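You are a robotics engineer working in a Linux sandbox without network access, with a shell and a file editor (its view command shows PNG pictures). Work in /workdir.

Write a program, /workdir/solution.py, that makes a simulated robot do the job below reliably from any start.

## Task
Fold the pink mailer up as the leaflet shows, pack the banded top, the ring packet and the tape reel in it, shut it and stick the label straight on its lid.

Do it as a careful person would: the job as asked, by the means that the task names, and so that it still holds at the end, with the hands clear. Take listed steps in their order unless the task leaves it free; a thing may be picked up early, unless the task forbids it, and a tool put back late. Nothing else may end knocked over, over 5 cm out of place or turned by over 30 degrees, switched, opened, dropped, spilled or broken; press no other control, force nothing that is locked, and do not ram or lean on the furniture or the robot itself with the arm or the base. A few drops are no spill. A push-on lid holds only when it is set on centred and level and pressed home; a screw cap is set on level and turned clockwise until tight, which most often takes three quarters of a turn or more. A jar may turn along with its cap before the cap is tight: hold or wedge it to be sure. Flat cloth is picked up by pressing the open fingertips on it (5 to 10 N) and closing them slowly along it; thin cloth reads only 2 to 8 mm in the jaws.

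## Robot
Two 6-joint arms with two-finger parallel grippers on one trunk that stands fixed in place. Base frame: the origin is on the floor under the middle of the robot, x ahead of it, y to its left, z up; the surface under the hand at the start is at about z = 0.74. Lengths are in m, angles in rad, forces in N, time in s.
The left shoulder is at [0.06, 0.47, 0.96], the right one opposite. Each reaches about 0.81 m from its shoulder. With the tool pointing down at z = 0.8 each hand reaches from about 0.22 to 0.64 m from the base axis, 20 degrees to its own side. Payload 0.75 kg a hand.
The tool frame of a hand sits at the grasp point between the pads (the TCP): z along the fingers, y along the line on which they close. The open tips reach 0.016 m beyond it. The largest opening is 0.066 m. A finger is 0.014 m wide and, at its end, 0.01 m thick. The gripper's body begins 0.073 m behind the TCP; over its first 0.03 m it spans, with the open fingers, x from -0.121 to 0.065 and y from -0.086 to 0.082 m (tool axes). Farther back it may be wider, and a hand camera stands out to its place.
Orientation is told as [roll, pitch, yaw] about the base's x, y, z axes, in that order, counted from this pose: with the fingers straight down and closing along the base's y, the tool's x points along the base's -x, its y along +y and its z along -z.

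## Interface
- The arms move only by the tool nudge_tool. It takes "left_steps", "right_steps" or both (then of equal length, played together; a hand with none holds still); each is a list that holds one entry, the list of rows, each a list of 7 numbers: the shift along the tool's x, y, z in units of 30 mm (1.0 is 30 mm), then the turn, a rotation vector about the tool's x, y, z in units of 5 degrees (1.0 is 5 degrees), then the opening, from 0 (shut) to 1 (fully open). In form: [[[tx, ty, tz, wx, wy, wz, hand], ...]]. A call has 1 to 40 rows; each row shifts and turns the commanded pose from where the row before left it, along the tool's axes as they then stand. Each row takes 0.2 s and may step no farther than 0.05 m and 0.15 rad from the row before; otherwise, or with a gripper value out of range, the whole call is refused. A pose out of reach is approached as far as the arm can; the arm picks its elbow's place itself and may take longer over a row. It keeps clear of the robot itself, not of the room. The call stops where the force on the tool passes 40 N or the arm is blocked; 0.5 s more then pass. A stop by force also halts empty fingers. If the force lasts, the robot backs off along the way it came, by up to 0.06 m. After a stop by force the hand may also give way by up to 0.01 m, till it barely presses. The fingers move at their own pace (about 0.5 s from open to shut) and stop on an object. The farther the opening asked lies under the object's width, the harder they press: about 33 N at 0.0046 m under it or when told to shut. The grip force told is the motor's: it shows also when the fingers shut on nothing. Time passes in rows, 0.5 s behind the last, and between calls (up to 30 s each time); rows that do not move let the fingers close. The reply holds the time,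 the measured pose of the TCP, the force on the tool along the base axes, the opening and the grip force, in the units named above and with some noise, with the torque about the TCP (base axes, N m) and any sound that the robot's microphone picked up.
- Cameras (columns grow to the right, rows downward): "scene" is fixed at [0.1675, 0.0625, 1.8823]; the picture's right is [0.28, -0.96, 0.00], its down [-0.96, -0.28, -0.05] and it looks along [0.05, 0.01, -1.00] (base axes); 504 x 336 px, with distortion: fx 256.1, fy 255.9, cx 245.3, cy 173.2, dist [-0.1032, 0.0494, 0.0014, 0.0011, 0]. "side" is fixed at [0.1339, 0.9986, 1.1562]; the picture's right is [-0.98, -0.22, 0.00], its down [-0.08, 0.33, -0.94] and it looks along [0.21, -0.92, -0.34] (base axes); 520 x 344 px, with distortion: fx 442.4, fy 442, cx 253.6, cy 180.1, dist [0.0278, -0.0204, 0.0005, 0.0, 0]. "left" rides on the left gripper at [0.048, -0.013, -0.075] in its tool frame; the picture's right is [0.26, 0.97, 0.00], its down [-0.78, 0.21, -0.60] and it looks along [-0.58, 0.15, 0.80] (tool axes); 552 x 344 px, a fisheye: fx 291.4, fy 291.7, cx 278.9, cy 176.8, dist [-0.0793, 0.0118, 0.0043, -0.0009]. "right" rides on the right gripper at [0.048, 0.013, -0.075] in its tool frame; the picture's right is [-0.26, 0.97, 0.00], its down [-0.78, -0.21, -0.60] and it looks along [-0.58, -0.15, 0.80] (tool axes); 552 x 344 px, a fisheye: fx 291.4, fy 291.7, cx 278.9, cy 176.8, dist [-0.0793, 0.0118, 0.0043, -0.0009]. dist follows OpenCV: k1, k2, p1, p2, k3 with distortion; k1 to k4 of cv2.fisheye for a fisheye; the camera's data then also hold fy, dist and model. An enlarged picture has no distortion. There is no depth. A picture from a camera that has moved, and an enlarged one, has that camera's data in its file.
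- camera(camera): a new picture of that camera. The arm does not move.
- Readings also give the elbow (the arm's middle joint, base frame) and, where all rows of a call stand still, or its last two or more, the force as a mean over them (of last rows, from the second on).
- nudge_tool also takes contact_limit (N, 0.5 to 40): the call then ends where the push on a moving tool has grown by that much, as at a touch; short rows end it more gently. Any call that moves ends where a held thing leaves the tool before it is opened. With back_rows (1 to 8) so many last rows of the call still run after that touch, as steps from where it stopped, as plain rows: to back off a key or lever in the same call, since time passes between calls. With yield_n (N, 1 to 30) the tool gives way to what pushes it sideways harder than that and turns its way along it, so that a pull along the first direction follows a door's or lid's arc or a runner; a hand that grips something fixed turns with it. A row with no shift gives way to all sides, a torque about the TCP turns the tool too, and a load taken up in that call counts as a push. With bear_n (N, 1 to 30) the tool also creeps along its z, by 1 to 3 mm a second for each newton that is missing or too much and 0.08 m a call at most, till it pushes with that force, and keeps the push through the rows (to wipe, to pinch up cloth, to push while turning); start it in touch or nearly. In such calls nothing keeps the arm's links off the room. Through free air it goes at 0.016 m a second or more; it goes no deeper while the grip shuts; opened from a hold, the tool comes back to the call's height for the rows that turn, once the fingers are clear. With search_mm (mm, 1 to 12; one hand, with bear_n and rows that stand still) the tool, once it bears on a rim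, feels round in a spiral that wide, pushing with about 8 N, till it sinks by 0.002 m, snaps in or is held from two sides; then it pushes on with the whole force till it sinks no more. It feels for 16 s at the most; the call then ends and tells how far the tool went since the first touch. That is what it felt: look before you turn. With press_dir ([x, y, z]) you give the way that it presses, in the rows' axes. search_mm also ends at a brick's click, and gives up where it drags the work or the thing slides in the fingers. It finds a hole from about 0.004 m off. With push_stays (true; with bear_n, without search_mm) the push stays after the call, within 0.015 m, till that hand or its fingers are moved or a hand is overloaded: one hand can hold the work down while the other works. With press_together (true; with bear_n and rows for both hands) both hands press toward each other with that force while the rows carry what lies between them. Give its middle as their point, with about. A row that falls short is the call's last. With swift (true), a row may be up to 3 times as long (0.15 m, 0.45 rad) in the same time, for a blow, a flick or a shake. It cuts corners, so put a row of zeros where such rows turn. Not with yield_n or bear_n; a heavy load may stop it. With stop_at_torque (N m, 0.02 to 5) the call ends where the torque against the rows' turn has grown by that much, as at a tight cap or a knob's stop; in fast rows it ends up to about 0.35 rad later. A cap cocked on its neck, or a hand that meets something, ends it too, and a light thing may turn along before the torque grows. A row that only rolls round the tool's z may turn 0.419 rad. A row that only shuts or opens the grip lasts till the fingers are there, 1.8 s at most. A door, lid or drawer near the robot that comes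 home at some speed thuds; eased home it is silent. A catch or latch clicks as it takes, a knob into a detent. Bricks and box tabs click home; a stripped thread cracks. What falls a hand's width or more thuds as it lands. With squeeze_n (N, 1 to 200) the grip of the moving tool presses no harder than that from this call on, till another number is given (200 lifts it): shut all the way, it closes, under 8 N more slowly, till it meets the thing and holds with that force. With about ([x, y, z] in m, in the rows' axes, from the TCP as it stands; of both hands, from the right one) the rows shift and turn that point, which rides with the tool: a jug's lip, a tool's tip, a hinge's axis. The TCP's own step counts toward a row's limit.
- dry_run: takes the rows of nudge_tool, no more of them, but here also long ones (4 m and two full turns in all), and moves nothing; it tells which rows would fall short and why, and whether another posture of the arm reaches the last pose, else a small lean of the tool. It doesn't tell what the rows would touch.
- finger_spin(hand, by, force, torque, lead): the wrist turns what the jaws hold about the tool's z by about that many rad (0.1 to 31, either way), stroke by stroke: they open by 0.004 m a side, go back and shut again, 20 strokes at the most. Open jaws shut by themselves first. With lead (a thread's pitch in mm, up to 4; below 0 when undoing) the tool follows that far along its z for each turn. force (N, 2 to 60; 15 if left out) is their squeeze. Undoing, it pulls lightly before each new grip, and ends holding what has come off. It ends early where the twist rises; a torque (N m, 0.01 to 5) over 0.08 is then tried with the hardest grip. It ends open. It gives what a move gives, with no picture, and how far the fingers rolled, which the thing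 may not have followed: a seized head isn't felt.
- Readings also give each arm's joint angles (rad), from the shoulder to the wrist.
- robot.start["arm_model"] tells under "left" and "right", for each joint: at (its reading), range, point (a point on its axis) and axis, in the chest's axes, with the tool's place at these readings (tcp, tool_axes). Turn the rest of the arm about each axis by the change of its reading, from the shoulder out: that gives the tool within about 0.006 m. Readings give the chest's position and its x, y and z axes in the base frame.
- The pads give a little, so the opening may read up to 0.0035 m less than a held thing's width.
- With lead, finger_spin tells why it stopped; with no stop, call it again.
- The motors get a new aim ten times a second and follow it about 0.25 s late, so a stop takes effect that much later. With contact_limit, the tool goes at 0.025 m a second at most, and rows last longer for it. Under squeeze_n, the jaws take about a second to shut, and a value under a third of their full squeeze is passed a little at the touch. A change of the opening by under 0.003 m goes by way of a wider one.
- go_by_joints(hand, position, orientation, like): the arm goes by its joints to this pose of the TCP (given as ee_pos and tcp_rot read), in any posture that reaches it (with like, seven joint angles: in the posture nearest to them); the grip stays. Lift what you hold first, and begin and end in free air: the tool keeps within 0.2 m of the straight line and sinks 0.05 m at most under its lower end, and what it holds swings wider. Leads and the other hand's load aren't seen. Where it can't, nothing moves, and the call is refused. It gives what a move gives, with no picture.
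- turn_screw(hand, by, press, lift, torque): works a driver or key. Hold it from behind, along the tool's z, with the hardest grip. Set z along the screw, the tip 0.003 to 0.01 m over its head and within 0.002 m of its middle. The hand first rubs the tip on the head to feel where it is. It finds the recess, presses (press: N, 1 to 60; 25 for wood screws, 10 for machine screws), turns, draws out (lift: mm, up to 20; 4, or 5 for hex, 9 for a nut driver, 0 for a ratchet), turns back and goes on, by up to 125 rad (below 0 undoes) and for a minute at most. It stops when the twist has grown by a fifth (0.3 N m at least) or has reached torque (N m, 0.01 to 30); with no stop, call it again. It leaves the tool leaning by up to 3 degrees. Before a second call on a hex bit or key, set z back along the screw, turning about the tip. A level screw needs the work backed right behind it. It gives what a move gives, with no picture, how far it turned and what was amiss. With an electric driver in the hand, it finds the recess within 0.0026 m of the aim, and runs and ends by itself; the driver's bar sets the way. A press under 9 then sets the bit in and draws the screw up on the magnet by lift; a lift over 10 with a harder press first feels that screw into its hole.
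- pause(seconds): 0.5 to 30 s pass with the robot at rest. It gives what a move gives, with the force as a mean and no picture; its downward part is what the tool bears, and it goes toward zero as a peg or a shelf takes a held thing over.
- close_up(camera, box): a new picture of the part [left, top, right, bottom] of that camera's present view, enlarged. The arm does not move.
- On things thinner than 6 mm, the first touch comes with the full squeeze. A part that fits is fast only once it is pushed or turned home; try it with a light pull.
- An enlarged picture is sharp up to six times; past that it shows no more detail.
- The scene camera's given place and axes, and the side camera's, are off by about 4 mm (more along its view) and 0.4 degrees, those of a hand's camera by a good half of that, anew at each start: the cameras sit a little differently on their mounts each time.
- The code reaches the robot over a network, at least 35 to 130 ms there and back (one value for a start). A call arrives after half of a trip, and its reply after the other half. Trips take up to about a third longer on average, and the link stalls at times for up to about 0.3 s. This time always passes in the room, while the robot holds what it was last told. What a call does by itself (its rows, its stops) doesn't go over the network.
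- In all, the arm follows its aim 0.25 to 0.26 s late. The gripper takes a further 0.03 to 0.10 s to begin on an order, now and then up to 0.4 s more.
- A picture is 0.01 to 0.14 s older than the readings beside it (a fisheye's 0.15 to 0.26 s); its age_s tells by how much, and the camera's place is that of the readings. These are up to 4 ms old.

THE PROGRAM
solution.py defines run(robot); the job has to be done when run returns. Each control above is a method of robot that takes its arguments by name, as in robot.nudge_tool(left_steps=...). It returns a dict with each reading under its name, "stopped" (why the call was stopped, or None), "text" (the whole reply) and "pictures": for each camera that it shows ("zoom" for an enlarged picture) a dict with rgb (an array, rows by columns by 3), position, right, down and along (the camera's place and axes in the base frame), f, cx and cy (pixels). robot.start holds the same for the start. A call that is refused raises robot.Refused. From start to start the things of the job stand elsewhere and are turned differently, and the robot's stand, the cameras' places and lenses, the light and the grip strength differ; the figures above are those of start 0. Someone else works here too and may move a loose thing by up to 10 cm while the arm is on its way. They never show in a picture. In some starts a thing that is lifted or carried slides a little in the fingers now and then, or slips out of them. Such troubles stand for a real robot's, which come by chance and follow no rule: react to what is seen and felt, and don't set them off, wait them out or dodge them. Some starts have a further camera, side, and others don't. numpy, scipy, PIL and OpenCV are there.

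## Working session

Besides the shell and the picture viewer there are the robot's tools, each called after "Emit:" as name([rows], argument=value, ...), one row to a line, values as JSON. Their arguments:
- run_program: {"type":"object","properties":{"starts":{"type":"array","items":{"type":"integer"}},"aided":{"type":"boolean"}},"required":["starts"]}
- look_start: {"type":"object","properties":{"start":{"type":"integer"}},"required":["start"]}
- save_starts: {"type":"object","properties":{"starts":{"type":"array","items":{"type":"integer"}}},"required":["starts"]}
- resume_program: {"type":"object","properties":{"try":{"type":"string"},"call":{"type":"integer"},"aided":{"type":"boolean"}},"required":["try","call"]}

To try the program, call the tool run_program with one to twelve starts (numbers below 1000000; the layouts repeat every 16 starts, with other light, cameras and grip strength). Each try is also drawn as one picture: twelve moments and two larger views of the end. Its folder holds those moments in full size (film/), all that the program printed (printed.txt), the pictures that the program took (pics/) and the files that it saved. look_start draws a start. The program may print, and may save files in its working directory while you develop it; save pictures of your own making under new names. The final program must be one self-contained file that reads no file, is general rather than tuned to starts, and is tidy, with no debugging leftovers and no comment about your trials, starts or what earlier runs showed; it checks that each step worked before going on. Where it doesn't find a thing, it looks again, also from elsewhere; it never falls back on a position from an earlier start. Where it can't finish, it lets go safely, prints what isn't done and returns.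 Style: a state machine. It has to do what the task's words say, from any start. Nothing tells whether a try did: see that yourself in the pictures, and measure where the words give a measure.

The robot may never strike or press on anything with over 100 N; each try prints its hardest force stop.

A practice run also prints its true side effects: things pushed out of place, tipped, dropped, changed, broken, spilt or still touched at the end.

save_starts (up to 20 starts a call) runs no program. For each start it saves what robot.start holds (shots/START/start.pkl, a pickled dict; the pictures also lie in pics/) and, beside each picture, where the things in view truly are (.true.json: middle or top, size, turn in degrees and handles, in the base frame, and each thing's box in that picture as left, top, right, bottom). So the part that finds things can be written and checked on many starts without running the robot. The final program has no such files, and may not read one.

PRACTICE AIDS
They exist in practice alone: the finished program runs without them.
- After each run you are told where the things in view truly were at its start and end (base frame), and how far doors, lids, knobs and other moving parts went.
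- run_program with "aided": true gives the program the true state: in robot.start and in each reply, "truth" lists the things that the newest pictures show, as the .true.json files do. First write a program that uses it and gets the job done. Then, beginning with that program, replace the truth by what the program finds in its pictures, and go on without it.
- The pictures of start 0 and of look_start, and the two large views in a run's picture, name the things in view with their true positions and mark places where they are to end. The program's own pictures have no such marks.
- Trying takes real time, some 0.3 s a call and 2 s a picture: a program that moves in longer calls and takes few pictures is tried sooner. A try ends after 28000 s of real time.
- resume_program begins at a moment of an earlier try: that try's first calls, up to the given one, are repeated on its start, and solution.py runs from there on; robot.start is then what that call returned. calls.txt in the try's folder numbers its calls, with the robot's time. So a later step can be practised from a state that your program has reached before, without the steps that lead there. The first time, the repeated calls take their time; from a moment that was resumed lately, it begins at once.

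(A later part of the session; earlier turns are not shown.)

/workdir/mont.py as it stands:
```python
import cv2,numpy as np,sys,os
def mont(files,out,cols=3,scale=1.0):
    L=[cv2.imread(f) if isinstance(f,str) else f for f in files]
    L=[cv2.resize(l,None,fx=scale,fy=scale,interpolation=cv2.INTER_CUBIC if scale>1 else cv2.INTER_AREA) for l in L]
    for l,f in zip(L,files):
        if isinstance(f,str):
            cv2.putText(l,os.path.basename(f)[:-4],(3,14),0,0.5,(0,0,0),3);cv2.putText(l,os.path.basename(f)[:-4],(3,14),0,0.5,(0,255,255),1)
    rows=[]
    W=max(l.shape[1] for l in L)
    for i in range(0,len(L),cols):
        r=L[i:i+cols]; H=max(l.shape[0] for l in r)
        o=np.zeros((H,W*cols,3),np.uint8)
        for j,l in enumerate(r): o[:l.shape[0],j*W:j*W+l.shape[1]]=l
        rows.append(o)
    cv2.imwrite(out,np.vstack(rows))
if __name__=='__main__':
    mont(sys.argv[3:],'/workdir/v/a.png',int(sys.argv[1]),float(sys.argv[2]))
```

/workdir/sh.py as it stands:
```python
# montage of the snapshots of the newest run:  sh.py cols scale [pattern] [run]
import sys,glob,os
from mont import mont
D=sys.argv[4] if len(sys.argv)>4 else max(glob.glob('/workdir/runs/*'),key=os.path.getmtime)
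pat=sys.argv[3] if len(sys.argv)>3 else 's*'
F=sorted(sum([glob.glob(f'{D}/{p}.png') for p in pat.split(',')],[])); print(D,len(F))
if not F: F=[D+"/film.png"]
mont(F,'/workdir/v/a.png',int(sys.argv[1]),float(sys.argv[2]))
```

```bash
cd /workdir; for s in 17; do sed -n '/checkpoint packed:/,$p' runs/090_start$s/notes.txt | grep -v -E "MOVED|seen|floor|width" | cut -c1-250; done; echo; for s in 16 17 19 20 22 24 27 30; do echo $s; grep -E "deep|shut:|click" runs/090_start$s/notes.txt | sed -E 's/ (BW|FW|L|R)(BE|FE|LW)?=[-0-9]+//g' | cut -c1-200; done
```

```text
== checkpoint packed: call 338, t=666.2
  look [-0.2 -0.  -0. ] 0.95 {'back': 83}
[343]   :   BW=82 FW=81 LBE=89 LFE=89 LIW=96 LOW=90 LWT=83 ltab u75.7 w1.1 rtab u75.6 w1.5 | box [ 3 -6  2] yaw -0.9 tilt 1
[349] 30 tuck: R[ 53 75 206] e[-2 1 0] F[ 4 -5 2] w2  FW=81 LBE=89 LFE=89 LIW=96 LOW=90 LWT=83 ltab u75.5 w1.1 rtab u75.6 w1.5 | box [ 3 -6  2] yaw -0.9 tilt 0
[351] 31 rolled: R[ 55 1 149] e[0 4 3] F[ 3 -4 5] w2  LBE=89 LFE=89 LIW=96 LLW=-12 LOW=90 LWT=84 L=17 RWT=80 TF=107 ltab u75.7 w1.1 rtab u75.6 w1.5 | box [ 3 -7  1] yaw -1.9 tilt 0
  look [ 1.7 -0.3 -1.1] 0.92 {'back': 87, 'lid': 1, 'tuck': 54}
[353]   : R[174 28 192] e[0 1 1] F[-4 7 -6] w33  BW=83 FW=81 LBE=89 LFE=89 LIW=96 LOW=90 LWT=84 L=4 ltab u75.7 w1.0 rtab u75.6 w1.5 | box [ 3 -8  2] yaw -0.7 tilt 0
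[357] 32 pinch: R[ 56 57 131] e[2 5 0] F[ 5 -5 3] w8  LBE=90 LFE=90 LIW=95 LOW=90 LWT=85 L=3 RLW=160 RWT=79 TF=54 ltab u75.8 w0.9 rtab u75.2 w1.6 | box [ 3 -7  3] yaw 0.3 tilt 1
[359] 33 wing: R[190 47 175] e[0 0 1] F[-4 8 -5] w36  BW=82 FW=81 LBE=89 LFE=89 LIW=95 LOW=90 LWT=85 L=4 TF=54 ltab u75.6 w0.9 rtab u75.2 w1.6 | box [ 3 -7  2] yaw 0.3 tilt 0
  look [ 0.5  0.3 -0. ] 0.78 {'back': 87, 'lid': -1, 'tuck': 54}
[366]   :   BW=82 FW=81 L=4 RBE=89 RFE=89 RIW=100 RLW=90 ROW=90 RWT=79 TF=54 ltab u75.6 w0.9 rtab u75.7 w1.6 | box [ 3 -8  1] yaw 0.1 tilt 0
[371] 34 pinch: L[-57 56 129] e[-3 2 -1] F[-3 -6 2] w9  LLW=161 LWT=85 L=3 RBE=90 RFE=90 RIW=98 RLW=90 ROW=90 RWT=81 TF=54 ltab u75.5 w1.0 rtab u75.6 w1.3 | box [ 3 -8  3] yaw 0.1 tilt 1
[373] 35 wing: L[-190 51 176] e[0 2 1] F[ 1 6 -4] w37  BW=82 FW=82 L=3 RBE=89 RFE=89 RIW=98 RLW=90 ROW=90 RWT=81 TF=54 ltab u75.5 w1.0 rtab u75.7 w1.3 | box [ 3 -8  2] yaw 0.1 tilt 0
  look [-0.8  0.1  0.4] 0.82 {'back': 84, 'lid': 2, 'tuck': 53, 'front': 79}
[378]   :   LBE=89 LFE=89 LIW=95 LLW=91 LOW=90 LWT=85 TF=54 ltab u75.6 w0.9 rtab u75.7 w1.3 | box [ 3 -7  1] yaw -0.1 tilt 0
== checkpoint wings: call 378, t=754.4
[389] 36 pressed: L[ 46 -23 90] e[1 9 8] F[-5 -2 15] w66 R[55 62 32] e[ 0 -1 1] F[-5 7 -4] w0  BW=91 FW=82 L=67 RBE=89 RFE=89 RIW=100 RLW=90 ROW=90 RWT=80 TF=106 ltab u75.6 w0.9 rtab u75.7 w1.5 | box [  3 -12   1] yaw -2.1 tilt 0
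  look [-11.4   5.5  -1.9] 0.81 {}
[394]   :   LBE=89 LFE=89 LIW=95 LLW=91 LOW=90 LWT=85 TF=65 ltab u75.7 w0.9 rtab u75.7 w1.5 | box [5 1 1] yaw -1.2 tilt 0
[401] 37 home: L[ 1 -19 77] e[ 1 -1 0] F[ 3 2 10] w0  BW=91 FW=81 LFE=89 LIW=95 LLW=91 LOW=90 LWT=85 L=89 RWT=80 ltab u75.7 w0.9 rtab u75.7 w1.5 | box [12 21  2] yaw 5.8 tilt 0
True
  wide 0.7 [10.9 -9.5  6. ]
  look [ 0.6 -5.4  2.9] 0.7 {'back': 77}
[406]   :   LBE=89 LFE=89 LIW=95 LLW=91 LOW=90 LWT=85 TF=23 ltab u75.7 w0.9 rtab u75.7 w1.5 | box [ 4 17  1] yaw 1.8 tilt 0
== checkpoint shut: call 406, t=802.4
  wide 0.7 [ 2.1 -2.9  0. ]
  look [ 0.   0.4 -0.1] 0.7 {'back': 77}
[409]   :   LBE=89 LFE=89 LIW=95 LLW=91 LOW=90 LWT=85 TF=23 ltab u75.7 w0.9 rtab u75.7 w1.5 | box [ 4 16  1] yaw 2.0 tilt 0
  label [ 0.336 -0.302 -0.017] [ 0.338 -0.303 -0.035] 0.42929521203041077
FAILED in label AttributeError("'function' object has no attribute 'n'") ['File "/workdir/stages.py", line 81, in whole', 'File "/workdir/stages.py", line 63, in label', 'File "/workdir/src/c_job.py", line 724, in lay_label']
[424] 38 failed: R[ 33 -17 107] e[0 0 1] F[-5 5 -6] w0  BW=91 FW=81 L=50 RBE=89 RFE=89 RIW=100 RLW=90 ROW=90 RWT=80 TF=23 ltab u75.7 w0.9 rtab u75.6 w1.5 | box [-46  22   1] yaw -5.0 tilt 0

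16
[221] 19 deep: L[-67 -14 21] e[-1 2 1] F[2 2 3] w41  LIW=65 LOW=89 LWT=87 ltab u41.2 w10.1 | box [-3  8  2] yaw -0.8 tilt 0
  [223] heard: click
[224] 20 shut: L[-82 -21 10] e[ 0 -5 -10] F[2 0 8] w10  LIW=100 LOW=90 LWT=80 ltab u76.9 w1.4 | box [-4  5  2] yaw 0.2 tilt 0
  click True
[278] 22 deep: R[ 67 -14 20] e[1 2 0] F[-2 1 4] w38  LIW=100 LOW=90 LWT=80 RIW=66 ROW=90 RWT=87 ltab u75.7 w1.4 rtab u42.8 w8.9 | box [-1  2  1] yaw 1.7 tilt 0
  [280] heard: click
[281] 23 shut: R[ 84 -19 11] e[ 2 -3 -9] F[-6 3 10] w9  LIW=100 LOW=90 LWT=79 RIW=100 ROW=90 RWT=81 ltab u75.6 w1.5 rtab u76.9 w1.3 | box [2 0 1] yaw -0.3 tilt 0
  click True
17
[233] 19 deep: L[-67 -15 19] e[-1 1 -1] F[2 1 4] w39  LIW=68 LOW=90 LWT=86 ltab u43.7 w8.5 | box [5 0 2] yaw -0.6 tilt 0
[236] 20 shut: L[-81 -21 11] e[ 1 -5 -9] F[6 3 9] w10  LIW=100 LOW=90 LWT=80 ltab u76.9 w1.5 | box [ 4 -3  2] yaw 0.4 tilt 0
  [239] heard: click
[240] 21 shut: L[-81 -20 12] e[ 1 -4 -8] F[8 5 9] w10  LIW=99 LOW=90 LWT=81 ltab u76.9 w1.3 | box [ 3 -4  2] yaw 0.4 tilt 0
  click True
[272] 23 deep: R[ 65 -15 21] e[-1 1 1] F[-4 1 4] w38  LIW=100 LOW=90 LWT=79 RIW=68 ROW=90 RWT=85 ltab u75.6 w1.5 rtab u42.4 w9.0 | box [ 4 -5  1] yaw 0.4 tilt 0
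[275] 24 shut: R[ 81 -18 19] e[-1 -2 -1] F[-7 3 9] w9  LIW=100 LOW=90 LWT=79 RIW=103 ROW=90 RWT=77 ltab u75.6 w1.6 rtab u77.0 w1.8 | box [ 5 -5  1] yaw 0.4 tilt 0
[279] 25 shut: R[ 81 -19 18] e[-1 -3 -2] F[-8 3 10] w10  LIW=100 LOW=90 LWT=79 RIW=101 ROW=90 RWT=79 ltab u75.7 w1.6 rtab u76.9 w1.6 | box [ 5 -6  1] yaw -0.6 tilt 0
  [282] heard: click
[283] 26 shut: R[ 81 -18 16] e[-1 -2 -4] F[-3 1 9] w10  LIW=100 LOW=90 LWT=79 RIW=100 ROW=90 RWT=80 ltab u75.6 w1.5 rtab u76.9 w1.4 | box [ 6 -7  1] yaw -0.6 tilt 0
  click True
== checkpoint shut: call 406, t=802.4
19
[217] 19 deep: L[-66 -16 20] e[0 0 0] F[3 2 4] w39  LIW=72 LOW=91 LWT=81 ltab u42.6 w9.0 | box [ 0 -5  1] yaw -1.1 tilt 0
[220] 20 shut: L[-81 -20 11] e[ 1 -4 -9] F[ 7 4 10] w9  LIW=103 LOW=90 LWT=78 ltab u76.8 w1.7 | box [ 0 -7  2] yaw -0.1 tilt 0
[224] 21 shut: L[-81 -21 12] e[ 1 -5 -8] F[6 2 9] w10  LIW=102 LOW=90 LWT=78 ltab u76.9 w1.7 | box [-1 -8  2] yaw -0.1 tilt 0
[228] 22 shut: L[-82 -19 13] e[ 0 -3 -7] F[ 7 3 10] w9  LIW=101 LOW=90 LWT=80 ltab u76.9 w1.5 | box [-1 -8  2] yaw -0.1 tilt 0
  click False
[259] 24 deep: R[ 68 -16 21] e[2 0 1] F[-3 3 3] w37  LIW=102 LOW=90 LWT=78 RIW=71 ROW=90 RWT=83 ltab u75.7 w1.8 rtab u43.5 w9.0 | box [1 0 1] yaw -1.5 tilt 0
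[262] 25 shut: R[ 83 -18 18] e[ 1 -2 -2] F[-6 3 10] w10  LIW=103 LOW=90 LWT=76 RIW=101 ROW=90 RWT=80 ltab u75.7 w1.9 rtab u76.9 w1.5 | box [ 2 -2  1] yaw -0.5 tilt 0
  [265] heard: click
[266] 26 shut: R[ 84 -19 14] e[ 2 -3 -6] F[ 2 -2 9] w10  LIW=103 LOW=90 LWT=76 RIW=100 ROW=90 RWT=80 ltab u75.7 w1.9 rtab u76.9 w1.4 | box [ 3 -2  1] yaw -1.5 tilt 0
  click True
  [324] heard: click
== checkpoint shut: call 384, t=798.8
20
22
[243] 19 deep: L[-65 -15 20] e[1 1 0] F[1 2 4] w38  LIW=50 LOW=90 LWT=103 ltab u42.0 w7.3 | box [ 6 -2  2] yaw -0.6 tilt 0
  [245] heard: click
[246] 20 shut: L[-79 -19 15] e[ 3 -3 -5] F[ 9 4 11] w10  LIW=99 LOW=89 LWT=82 ltab u77.0 w1.3 | box [ 5 -4  2] yaw -0.6 tilt 0
  click True
[276] 22 deep: R[ 64 -16 21] e[-2 0 1] F[-1 1 4] w38  LIW=85 LOW=90 LWT=94 RIW=49 ROW=92 RWT=102 ltab u75.7 w-0.3 rtab u40.3 w6.8 | box [3 0 1] yaw -0.8 tilt 0
  [278] heard: click
[279] 23 shut: R[ 79 -18 15] e[-3 -2 -5] F[-10 5 11] w10  LIW=85 LOW=90 LWT=95 RIW=95 ROW=89 RWT=86 ltab u75.8 w-0.3 rtab u76.9 w0.9 | box [3 0 1] yaw -0.8 tilt 0
  click True
== checkpoint shut: call 395, t=777.0
24
[229] 19 deep: L[-64 -15 21] e[2 1 1] F[2 1 4] w38  LIW=60 LOW=90 LWT=93 ltab u42.0 w8.4 | box [-3 -1  1] yaw -0.5 tilt 0
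  [231] heard: click
[232] 20 shut: L[-79 -19 14] e[ 3 -3 -6] F[ 9 5 11] w10  LIW=97 LOW=90 LWT=83 ltab u77.0 w1.1 | box [-3 -2  2] yaw 0.5 tilt 0
  click True
27
30
[218] 19 deep: L[-68 -15 17] e[-3 1 -3] F[-4 -2 3] w38  LIW=70 LOW=89 LWT=84 ltab u44.8 w8.7 | box [1 0 1] yaw -0.9 tilt 0
  [220] heard: click
[221] 20 shut: L[-82 -19 12] e[ 0 -3 -8] F[5 4 9] w10  LIW=100 LOW=90 LWT=80 ltab u76.8 w1.4 | box [ 0 -3  2] yaw 0.1 tilt 0
  click True
```

```bash
cd /workdir; for s in 22 24; do sed -n '/checkpoint lifted:/,/checkpoint raised:/p' runs/090_start$s/notes.txt | grep -v -E "MOVED|seen|floor|width" | sed -E 's/ (L|R)(IW|WT|LW)=[-0-9]+//g' | cut -c1-170; echo; done; for s in 16 17 19 24 30; do echo $s $(grep -o -E "checkpoint [a-z0-9]+|[BF]W=[0-9]+" runs/090_start$s/notes.txt | uniq | sed 's/checkpoint /|/' | sed -n '/lifted/,$p' | tr '\n' ' ' | sed 's/W=//g'); done
```

```text
== checkpoint lifted: call 139, t=229.5
  look [9.4 4.5 2.5] 0.98 {'back': 29}
[144]   : R[146 112 118] e[ 2 -1 0] F[-2 4 -5] w66  FW=18 | box [ 4 -1  1] yaw -0.3 tilt 0
[148] 07 over: R[ 66 -40 57] e[ 1 11 9] F[ 3 2 11] w33  LBE=-5 L=11 RBE=-4 | box [ 4 -2  1] yaw -1.3 tilt 0
  [150] STOP stopped in row 3 (right hand): the held thing left the tool; the commanded pose is now the measured one
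  look [-0.6  0.7 -0.3] 0.97 {'back': 83, 'front': 18}
[157]   :   RBE=-8 | box [ 4 -2  2] yaw -0.9 tilt 0
== checkpoint back: call 157, t=285.0
  wide 0.7 [-4.7 -0.3  0. ]
  look [-5.7  0.7  0.3] 0.71 {}
[164]   :   | box [ 5 -1  1] yaw -0.3 tilt 0
  wide 0.65 [0. 0. 0.]
  look [ 0.1 -0.3 -0. ] 0.65 {'front': 18}
[170]   :   BW=74 FW=18 LBE=-8 | box [ 5 -1  2] yaw -0.3 tilt 0
[174] 08 70: R[ 21 -62 57] e[-4 -8 0] F[-10 2 -4] w34  BW=74 FW=61 LBE=-8 | box [5 2 2] yaw 0.7 tilt 0
[176] 09 over: R[18 4 43] e[-7 -8 3] F[ 9 -10 9] w33  BW=74 FW=138 LBE=-8 LFE=-4 RBE=-8 | box [6 3 1] yaw 0.7 tilt 0
  look [ 5.6 -0.7  1.6] 0.95 {'back': 75, 'front': 84}
[180]   :   BW=74 FW=84 LBE=-8 | box [ 4 -2  1] yaw -0.9 tilt 0
== checkpoint walls: call 180, t=339.4
[184] 10 ear: R[77 28 20] e[ 7 6 -2] F[ 7 -6 4] w0  BW=83 LBE=-8 RBE=121 | box [ 5 -5  5] yaw -1.9 tilt 2
[188] 11 ear: R[ 78 -15 15] e[ 3 1 -3] F[ 6 -4 5] w0  FW=90 LBE=-8 RBE=63 RFE=117 | box [5 1 2] yaw 0.1 tilt 0
[192] 12 spread: R[59 8 17] e[ 7 8 -1] F[ 6 -3 6] w54  BW=73 FW=76 LBE=-8 RBE=144 RFE=150 | box [5 1 1] yaw 0.1 tilt 0
  look [3.4 0.3 0.6] 0.96 {'back': 72, 'front': 72}
[201]   :   BW=71 FW=72 RBE=79 RFE=83 | box [ 6 -2  2] yaw -0.5 tilt 0
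[205] 13 ear: L[-82 33 22] e[-12 10 -1] F[-11 -6 4] w0  BW=80 LBE=119 RBE=79 RFE=83 | box [ 4 -8  2] yaw 2.5 tilt 0
[209] 14 ear: L[-77 -20 24] e[-2 0 0] F[-7 -5 4] w0  FW=88 LBE=62 LFE=105 RBE=79 RFE=82 ROW=3 | box [ 4 -7  6] yaw 2.5 tilt 3
[213] 15 spread: L[-73 26 18] e[-21 26 0] F[-13 -4 5] w53  BW=47 LBE=118 LFE=94 RBE=79 RFE=82 | box [ 7 -4  2] yaw 1.5 tilt 0
  look [-2.5 -0.6  1.9] 0.95 {'back': 77, 'front': 68}
[216]   :   BW=76 FW=67 RBE=79 RFE=82 | box [ 5 -2  2] yaw -0.5 tilt 0
[220] 16 erect: L[-87 52 90] e[-1 0 -1] F[ 5 10 -5] w0  BW=93 LBE=67 RBE=79 RFE=82 | box [ 5 -2  2] yaw -0.5 tilt 0
[225] 17 erect: L[-32 -57 65] e[ 3 -2 1] F[-6 -6 1] w0  BW=85 FW=92 LBE=67 LFE=43 RBE=79 RFE=82 | box [ 5 -2  2] yaw -0.5 tilt 0
  look [ 0.2 -0.3  0.1] 0.96 {'back': 86, 'front': 84}
[228]   :   BW=85 FW=84 RBE=79 RFE=82 | box [ 5 -2  2] yaw -0.5 tilt 0
== checkpoint ears: call 228, t=440.1
  look [-0.   0.2  0. ] 0.95 {}
[229]   :   BW=85 FW=84 RBE=79 RFE=82 | box [ 5 -2  2] yaw -0.5 tilt 0
[235] 18 upright: L[-85 -21 135] e[-1 1 2] F[-11 -9 -1] w2  LFE=86 LOW=84 RBE=79 RFE=82 ROW=3 | box [ 5 -3  6] yaw -0.5 tilt 3
  look [-0.3  1.2  0.1] 0.95 {'back': 73, 'front': 67}
[239]   :   BW=72 FW=67 RBE=79 RFE=82 | box [ 5 -3  2] yaw -0.6 tilt 0
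== checkpoint raised: call 239, t=459.6

== checkpoint lifted: call 124, t=208.9
  look [0.6 7.2 2.5] 0.91 {'back': 27}
[129]   : R[144 124 121] e[0 0 3] F[-2 5 -5] w66  BW=27 FW=17 | box [-3 -3  1] yaw 0.4 tilt 0
[133] 07 over: R[ 65 -40 57] e[ 0 11 10] F[ 1 1 10] w34  LBE=-4 L=9 RBE=-3 | box [-3 -3  1] yaw 0.4 tilt 0
  [135] STOP stopped in row 4 (right hand): the held thing left the tool; the commanded pose is now the measured one
  look [ 0.8 -0.6 -0.1] 0.98 {'back': 85, 'front': 15}
[142]   :   | box [-4 -3  2] yaw 0.6 tilt 0
== checkpoint back: call 142, t=264.2
  wide 0.54 [-3.   3.7  0. ]
  look [-5.7  1.6 -0.2] 0.54 {}
[149]   :   | box [-3 -2  1] yaw 0.2 tilt 0
  wide 0.46 [ 9.9  1.7 -3. ]
  look [ 0.2 -0.5  0.1] 0.46 {'front': 15}
[155]   :   BW=73 FW=17 | box [-4 -3  2] yaw 0.1 tilt 0
[159] 08 70: R[ 20 -63 57] e[-5 -9 0] F[-11 3 -4] w34  BW=73 FW=61 | box [-4 -2  2] yaw 0.1 tilt 1
[161] 09 over: R[19 2 43] e[ -6 -10 3] F[10 -8 9] w33  BW=73 FW=138 LFE=-3 | box [-4 -1  1] yaw 0.1 tilt 0
  look [ 2.2 -1.2  0.8] 0.96 {'back': 73, 'front': 74}
[165]   :   BW=73 FW=84 | box [-4 -2  2] yaw 0.3 tilt 0
== checkpoint walls: call 165, t=319.5
[169] 10 ear: R[76 27 20] e[ 6 5 -3] F[ 6 -5 4] w0  BW=85 RBE=113 | box [-4 -4  4] yaw -0.7 tilt 2
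[173] 11 ear: R[ 76 -18 22] e[ 1 2 -2] F[ 5 -5 3] w0  FW=89 LOW=3 RBE=58 RFE=110 | box [-4 -3  5] yaw -0.7 tilt 3
[177] 12 spread: R[58 7 18] e[6 7 0] F[ 5 -3 3] w54  BW=71 RBE=148 RFE=144 | box [-4 -3  2] yaw -0.7 tilt 0
  look [ 1.5  0.3 -0.5] 0.98 {'back': 70, 'front': 75}
[187]   :   BW=69 FW=72 RBE=81 RFE=79 | box [-4 -3  2] yaw -0.0 tilt 0
[191] 13 ear: L[-77 28 23] e[-7 5 -2] F[-7 -3 4] w0  BW=83 LBE=115 RBE=81 RFE=79 ROW=4 | box [-5 -4  7] yaw 1.0 tilt 4
[195] 14 ear: L[-78 -18 21] e[-3 1 -2] F[-6 -5 3] w0  FW=91 LBE=60 LFE=115 RBE=81 RFE=79 | box [-5 -1  5] yaw -0.0 tilt 2
[199] 15 spread: L[-57 7 17] e[-5 7 -1] F[-6 -4 3] w54  BW=72 FW=77 LBE=149 LFE=150 RBE=81 RFE=79 | box [-5 -2  1] yaw -0.0 tilt 0
  look [1.4 0.7 0.2] 0.98 {'back': 72, 'front': 74}
[202]   :   BW=72 FW=74 RBE=81 RFE=79 | box [-4 -3  1] yaw -0.2 tilt 0
[206] 16 erect: L[-88 53 91] e[-2 1 0] F[ 4 11 -6] w0  LBE=87 LFE=87 RBE=81 RFE=79 | box [-4 -3  2] yaw -0.2 tilt 0
[211] 17 erect: L[-33 -57 62] e[ 2 -1 -2] F[-8 -6 2] w0  BW=84 FW=93 LBE=87 LFE=87 RBE=81 RFE=79 | box [-4 -3  2] yaw -0.2 tilt 0
  look [-0.6  0.4  0. ] 0.98 {'back': 85, 'front': 73}
[214]   :   BW=84 FW=84 RBE=81 RFE=79 | box [-4 -3  2] yaw -0.2 tilt 0
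== checkpoint ears: call 214, t=426.5
  look [ 0. -0.  0.] 0.98 {}
[215]   :   BW=84 FW=84 RBE=81 RFE=79 | box [-4 -3  2] yaw -0.2 tilt 0
[221] 18 upright: L[-84 -22 133] e[0 0 0] F[-10 -8 -1] w2  LFE=88 LOW=83 RBE=81 RFE=79 ROW=4 | box [-5 -2  8] yaw -0.2 tilt 4
  look [-0.4  2.3  0.3] 0.96 {'back': 85, 'front': 73}
[225]   :   BW=84 FW=84 RBE=81 RFE=79 | box [-3 -1  2] yaw -0.5 tilt 0
== checkpoint raised: call 225, t=446.1

16 |lifted B22 F20 B137 |back B70 F20 B70 F60 B70 F138 B70 F84 |walls B82 F89 B68 F74 B82 F89 F76 B69 F73 B82 F91 B82 F84 |ears B82 F84 B78 F83 |raised F82 B74 F82 B74 F82 |left B74 F82 B74 F82 |raised2 F82 |right B74 F82 B74 F82
17 |lifted B27 |back B73 F17 B73 F59 B73 F137 B73 F83 |walls B85 F90 B70 F74 B83 F91 B71 F76 B71 F73 B84 F93 B84 F84 |ears B84 F84 B83 F82 |raised F81 B82 F81 B82 F81 |left B82 F81 |raised2 |right B82 F81 B82 F81 B82 F81 |packed B82 F81 B83 F81 B82 F81 B82 F81 B82 F82 |wings B91 F82 B91 F81 |shut B91 F81
19 |lifted B26 |back B73 F17 B73 F59 B73 F137 B73 F82 |walls B86 F89 B70 F80 B69 F73 B85 F88 B70 F72 B84 F93 B84 F83 |ears B84 F83 B82 F81 |raised F80 B81 F80 B81 F80 |left B81 F80 |raised2 |right B81 F81 B81 F81 B81 F81 |packed B81 F81 B81 F81 B82 F82 B82 F82 B82 F82 |wings B83 F82 B83 F82 |shut |label
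24 |lifted B27 F17 |back B73 F17 B73 F61 B73 F138 B73 F84 |walls B85 F89 B71 B69 F72 B83 F91 B72 F77 B72 F74 B84 F93 B84 F84 |ears B84 F84 B84 F84 |raised F84 B84 F84 B84 F84 |left B84 F84 B84 F84 B84 F84 B84 F84
30 |lifted |back B73 F18 B73 F61 B73 F138 B73 F83 |walls B86 F89 B71 F73 B86 F90 B72 F77 B71 F74 B85 F93 B85 F84 |ears B85 F84 B85 F82 |raised F80 B84 F81 B84 F81 |left B84 F81 B84 F81 B84 F81 B84 F81
```

```bash
cd /workdir; sed -n '/checkpoint wings:/,/checkpoint shut/p' runs/090_start19/notes.txt | sed -E 's/ (L|R)(IW|WT|BE|FE|OW)=[-0-9]+//g' | cut -c1-250; awk '$1>=385 && $1<=391' runs/090_start17/log.txt; ls runs/090_start17/s3[4-8]* runs/090_start19/s*pressed*; python sh.py 2 1 's3[5-7]*' runs/090_start17
```

```text
== checkpoint wings: call 364, t=753.8
[372] 36 pressed: L[ 45 -30 79] e[ 0 2 -3] F[-2 -1 6] w66 R[53 63 34] e[-2 1 4] F[-4 6 -4] w0  BW=83 FW=82 L=100 RLW=90 TF=78 ltab u75.6 w0.8 rtab u75.6 w1.3 | box [ -3 -12   1] yaw -3.2 tilt 0
  look [-10.2   2.   -2.9] 0.93 {}
[377]   :   LLW=90 L=100 ltab u75.8 w0.8 rtab u75.6 w1.3 | box [-1 -2  1] yaw -1.3 tilt 0
[381] 37 home: L[ -1 -21 73] e[-1 -3 -4] F[1 1 8] w0  BW=83 FW=82 LLW=90 L=100 RLW=90 TF=78 ltab u75.8 w0.8 rtab u75.6 w1.3 | box [-1 -2  1] yaw -1.3 tilt 0
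True
  look [ 0.9  0.4 -0.3] 0.94 {'back': 80}
[384]   :   LLW=90 L=100 ltab u75.8 w0.8 rtab u75.6 w1.3 | box [-1 -3  1] yaw -1.0 tilt 0
== checkpoint shut: call 384, t=798.8
385 go_by_joints t=764.8 l p[ 419   52 1019] F[-7  7 -2] w36.6 r p[432 -10 779] F[12  8 -7] w0.0
386 nudge_tool t=766.7 l p[421  19 980] F[-6  7 -2] w48.2 r p[432 -10 779] F[10  6 -6] w0.0
387 nudge_tool t=775.4 l p[344  22 846] F[-2  5 15] w66.0 r p[432 -10 781] F[ 8  5 -5] w0.0
388 nudge_tool t=776.3 l p[344  22 846] F[-2  5 15] w66.0 r p[432 -10 781] F[ 7  5 -4] w0.0
390 nudge_tool t=779.8 l p[336 188 926] F[ 6 -4 -2] w65.8 r p[432 -10 782] F[ 6  4 -4] w0.0
391 nudge_tool t=782.2 l p[335 189 926] F[ 5 -4 -2] w65.8 r p[ 441 -110  849] F[10  5 -6] w0.0
runs/090_start17/s34_pinch_side.png
runs/090_start17/s35_wing_side.png
runs/090_start17/s36_pressed_side.png
runs/090_start17/s37_home_side.png
runs/090_start17/s38_failed_scene.pkl
runs/090_start17/s38_failed_scene.png
runs/090_start17/s38_failed_side.png
runs/090_start19/s36_pressed_side.png
runs/090_start17 3
```

View /workdir/v/a.png

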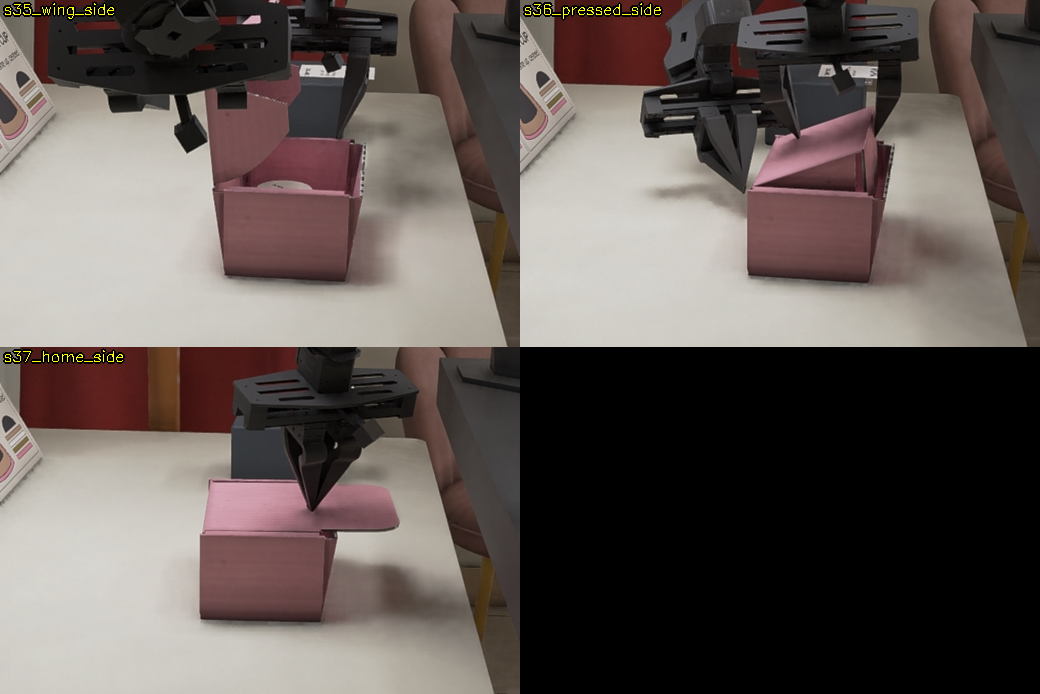

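```bash
cd /workdir; cat clear.py | head -70; grep -n -B3 -A3 "wide 0.37" runs/090_start24/notes.txt | cut -c1-200; ls runs/090_start24/pics/*zoom.png | tail -16 | tr '\n' ' '
```

```text
# dev only: clearance of planned moves against panels, table, plate and the other hand
import numpy as np, cv2, sys
J=sys.modules['job']
def box(x,y,z,s=12):
    g=[np.linspace(a,b,max(2,int(abs(b-a)/s)+2)) for a,b in (x,y,z)]
    P=np.stack(np.meshgrid(*g),-1).reshape(-1,3)
    on=sum((P[:,i]==g[i][0])|(P[:,i]==g[i][-1]) for i in range(3))>0
    return P[on]
FIX={'rail':box((-30,30),(-84,84),(-117,-89)),'cam':box((35,66),(-30,30),(-115,-88)),'brk':box((-121,-35),(-25,25),(-160,-113)),'wrist':box((-32,32),(-32,32),(-245,-115))}
def parts(arm,q,grip):
    p,R,pts,_=arm.chain(q); g=grip*33; F=[]
    for z in np.arange(28,89,6):
        w=min(28,7+21*z/66); t=min(26,max(10,0.45*z))
        F+=[(x,s*(g+y),-z) for x in(-w,0,w) for s in(-1,1) for y in ((0,) if x else (0,t))]
    out={k:v*1e-3@R.T+p for k,v in dict(FIX,fing=np.array(F)).items()}
    d=J.unit(pts[2]-pts[3]); a=J.unit(np.cross(d,[0,0,1.])); b=np.cross(d,a)
    out['fore']=np.array([pts[3]+d*s+0.03*(a*np.cos(k)+b*np.sin(k)) for s in np.arange(0,0.3,0.02) for k in np.arange(0,6.28,0.785)])
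    return out
def seg_dist(P,poly):
    A=np.array(poly,float); B=np.roll(A,-1,0); D=B-A
    t=np.clip(((P[:,None]-A)*D).sum(2)/((D*D).sum(1)+1e-9),0,1); d=np.linalg.norm(P[:,None]-A-t[...,None]*D,axis=2).min(1)
    c=((A[:,1]>P[:,None,1])!=(B[:,1]>P[:,None,1]))&(P[:,None,0]<D[:,0]*(P[:,None,1]-A[:,1])/(D[:,1]+1e-12)+A[:,0])
    return np.where(c.sum(1)%2,0,d)
def check(job,Q,folds,res):
    S={h:parts(job.arms[h],*Q[h]) for h in Q}
    def note(k,d): res[k]=min(res.get(k,1e9),d)
    fr=J.panel_frames(folds)
    for h,ps in S.items():
        for k,P in ps.items():
            note((h[0],k,'table'),(P[:,2].min()-0.74)*1e3)
            note((h[0],k,'plate'),np.maximum(P[:,0]-0.18,P[:,2]-0.833).min()*1e3)
            L=job.place.local(P)
            if np.abs(L).max(1).min()>300: continue
            for n,(R,t) in fr.items():
                X=(L-t)@R; near=np.abs(X[:,2]-1.35)<20
                if near.any(): note((h[0],k,n),np.hypot(seg_dist(X[near,:2],J.PANELS[n][3]),X[near,2]-1.35).min()-1.35)
    from scipy.spatial import cKDTree
    for k,P in S['left'].items():
        T=cKDTree(P)
        for k2,P2 in S['right'].items(): note(('l',k,'R'+k2),T.query(P2,distance_upper_bound=0.1)[0].min()*1e3-18)
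def report(res,limit=8):
    return ' '.join('%s:%s-%s=%.0f'%(*k,d) for k,d in sorted(res.items(),key=lambda x:x[1]) if d<limit)
75-  look [ 4.7 -1.3  0.5] 0.96 {'back': 84, 'front': 76}
76-[247]   :   BW=84 FW=84 LBE=89 LFE=89 LIW=95 LOW=90 LWT=84 ltab u75.7 w1.0 | box [-4 -1  3] yaw -0.5 tilt 1
77-== checkpoint left: call 247, t=488.3
78:  wide 0.37 [0. 0. 0.]
79-  look [-0.  0. -0.] 0.95 {}
80-[250]   :   BW=84 FW=84 LBE=89 LFE=89 LIW=95 LOW=90 LWT=84 ltab u75.8 w1.0 | box [-4 -2  3] yaw -0.4 tilt 1
81-  edge -3.9 0.9
runs/090_start24/pics/249_zoom.png runs/090_start24/pics/252_zoom.png runs/090_start24/pics/253_zoom.png runs/090_start24/pics/260_zoom.png runs/090_start24/pics/264_zoom.png runs/090_start24/pics/269_zoom.png runs/090_start24/pics/272_zoom.png runs/090_start24/pics/278_zoom.png runs/090_start24/pics/288_zoom.png runs/090_start24/pics/289_zoom.png runs/090_start24/pics/290_zoom.png runs/090_start24/pics/291_zoom.png runs/090_start24/pics/302_zoom.png runs/090_start24/pics/312_zoom.png runs/090_start24/pics/323_zoom.png runs/090_start24/pics/324_zoom.png 
```

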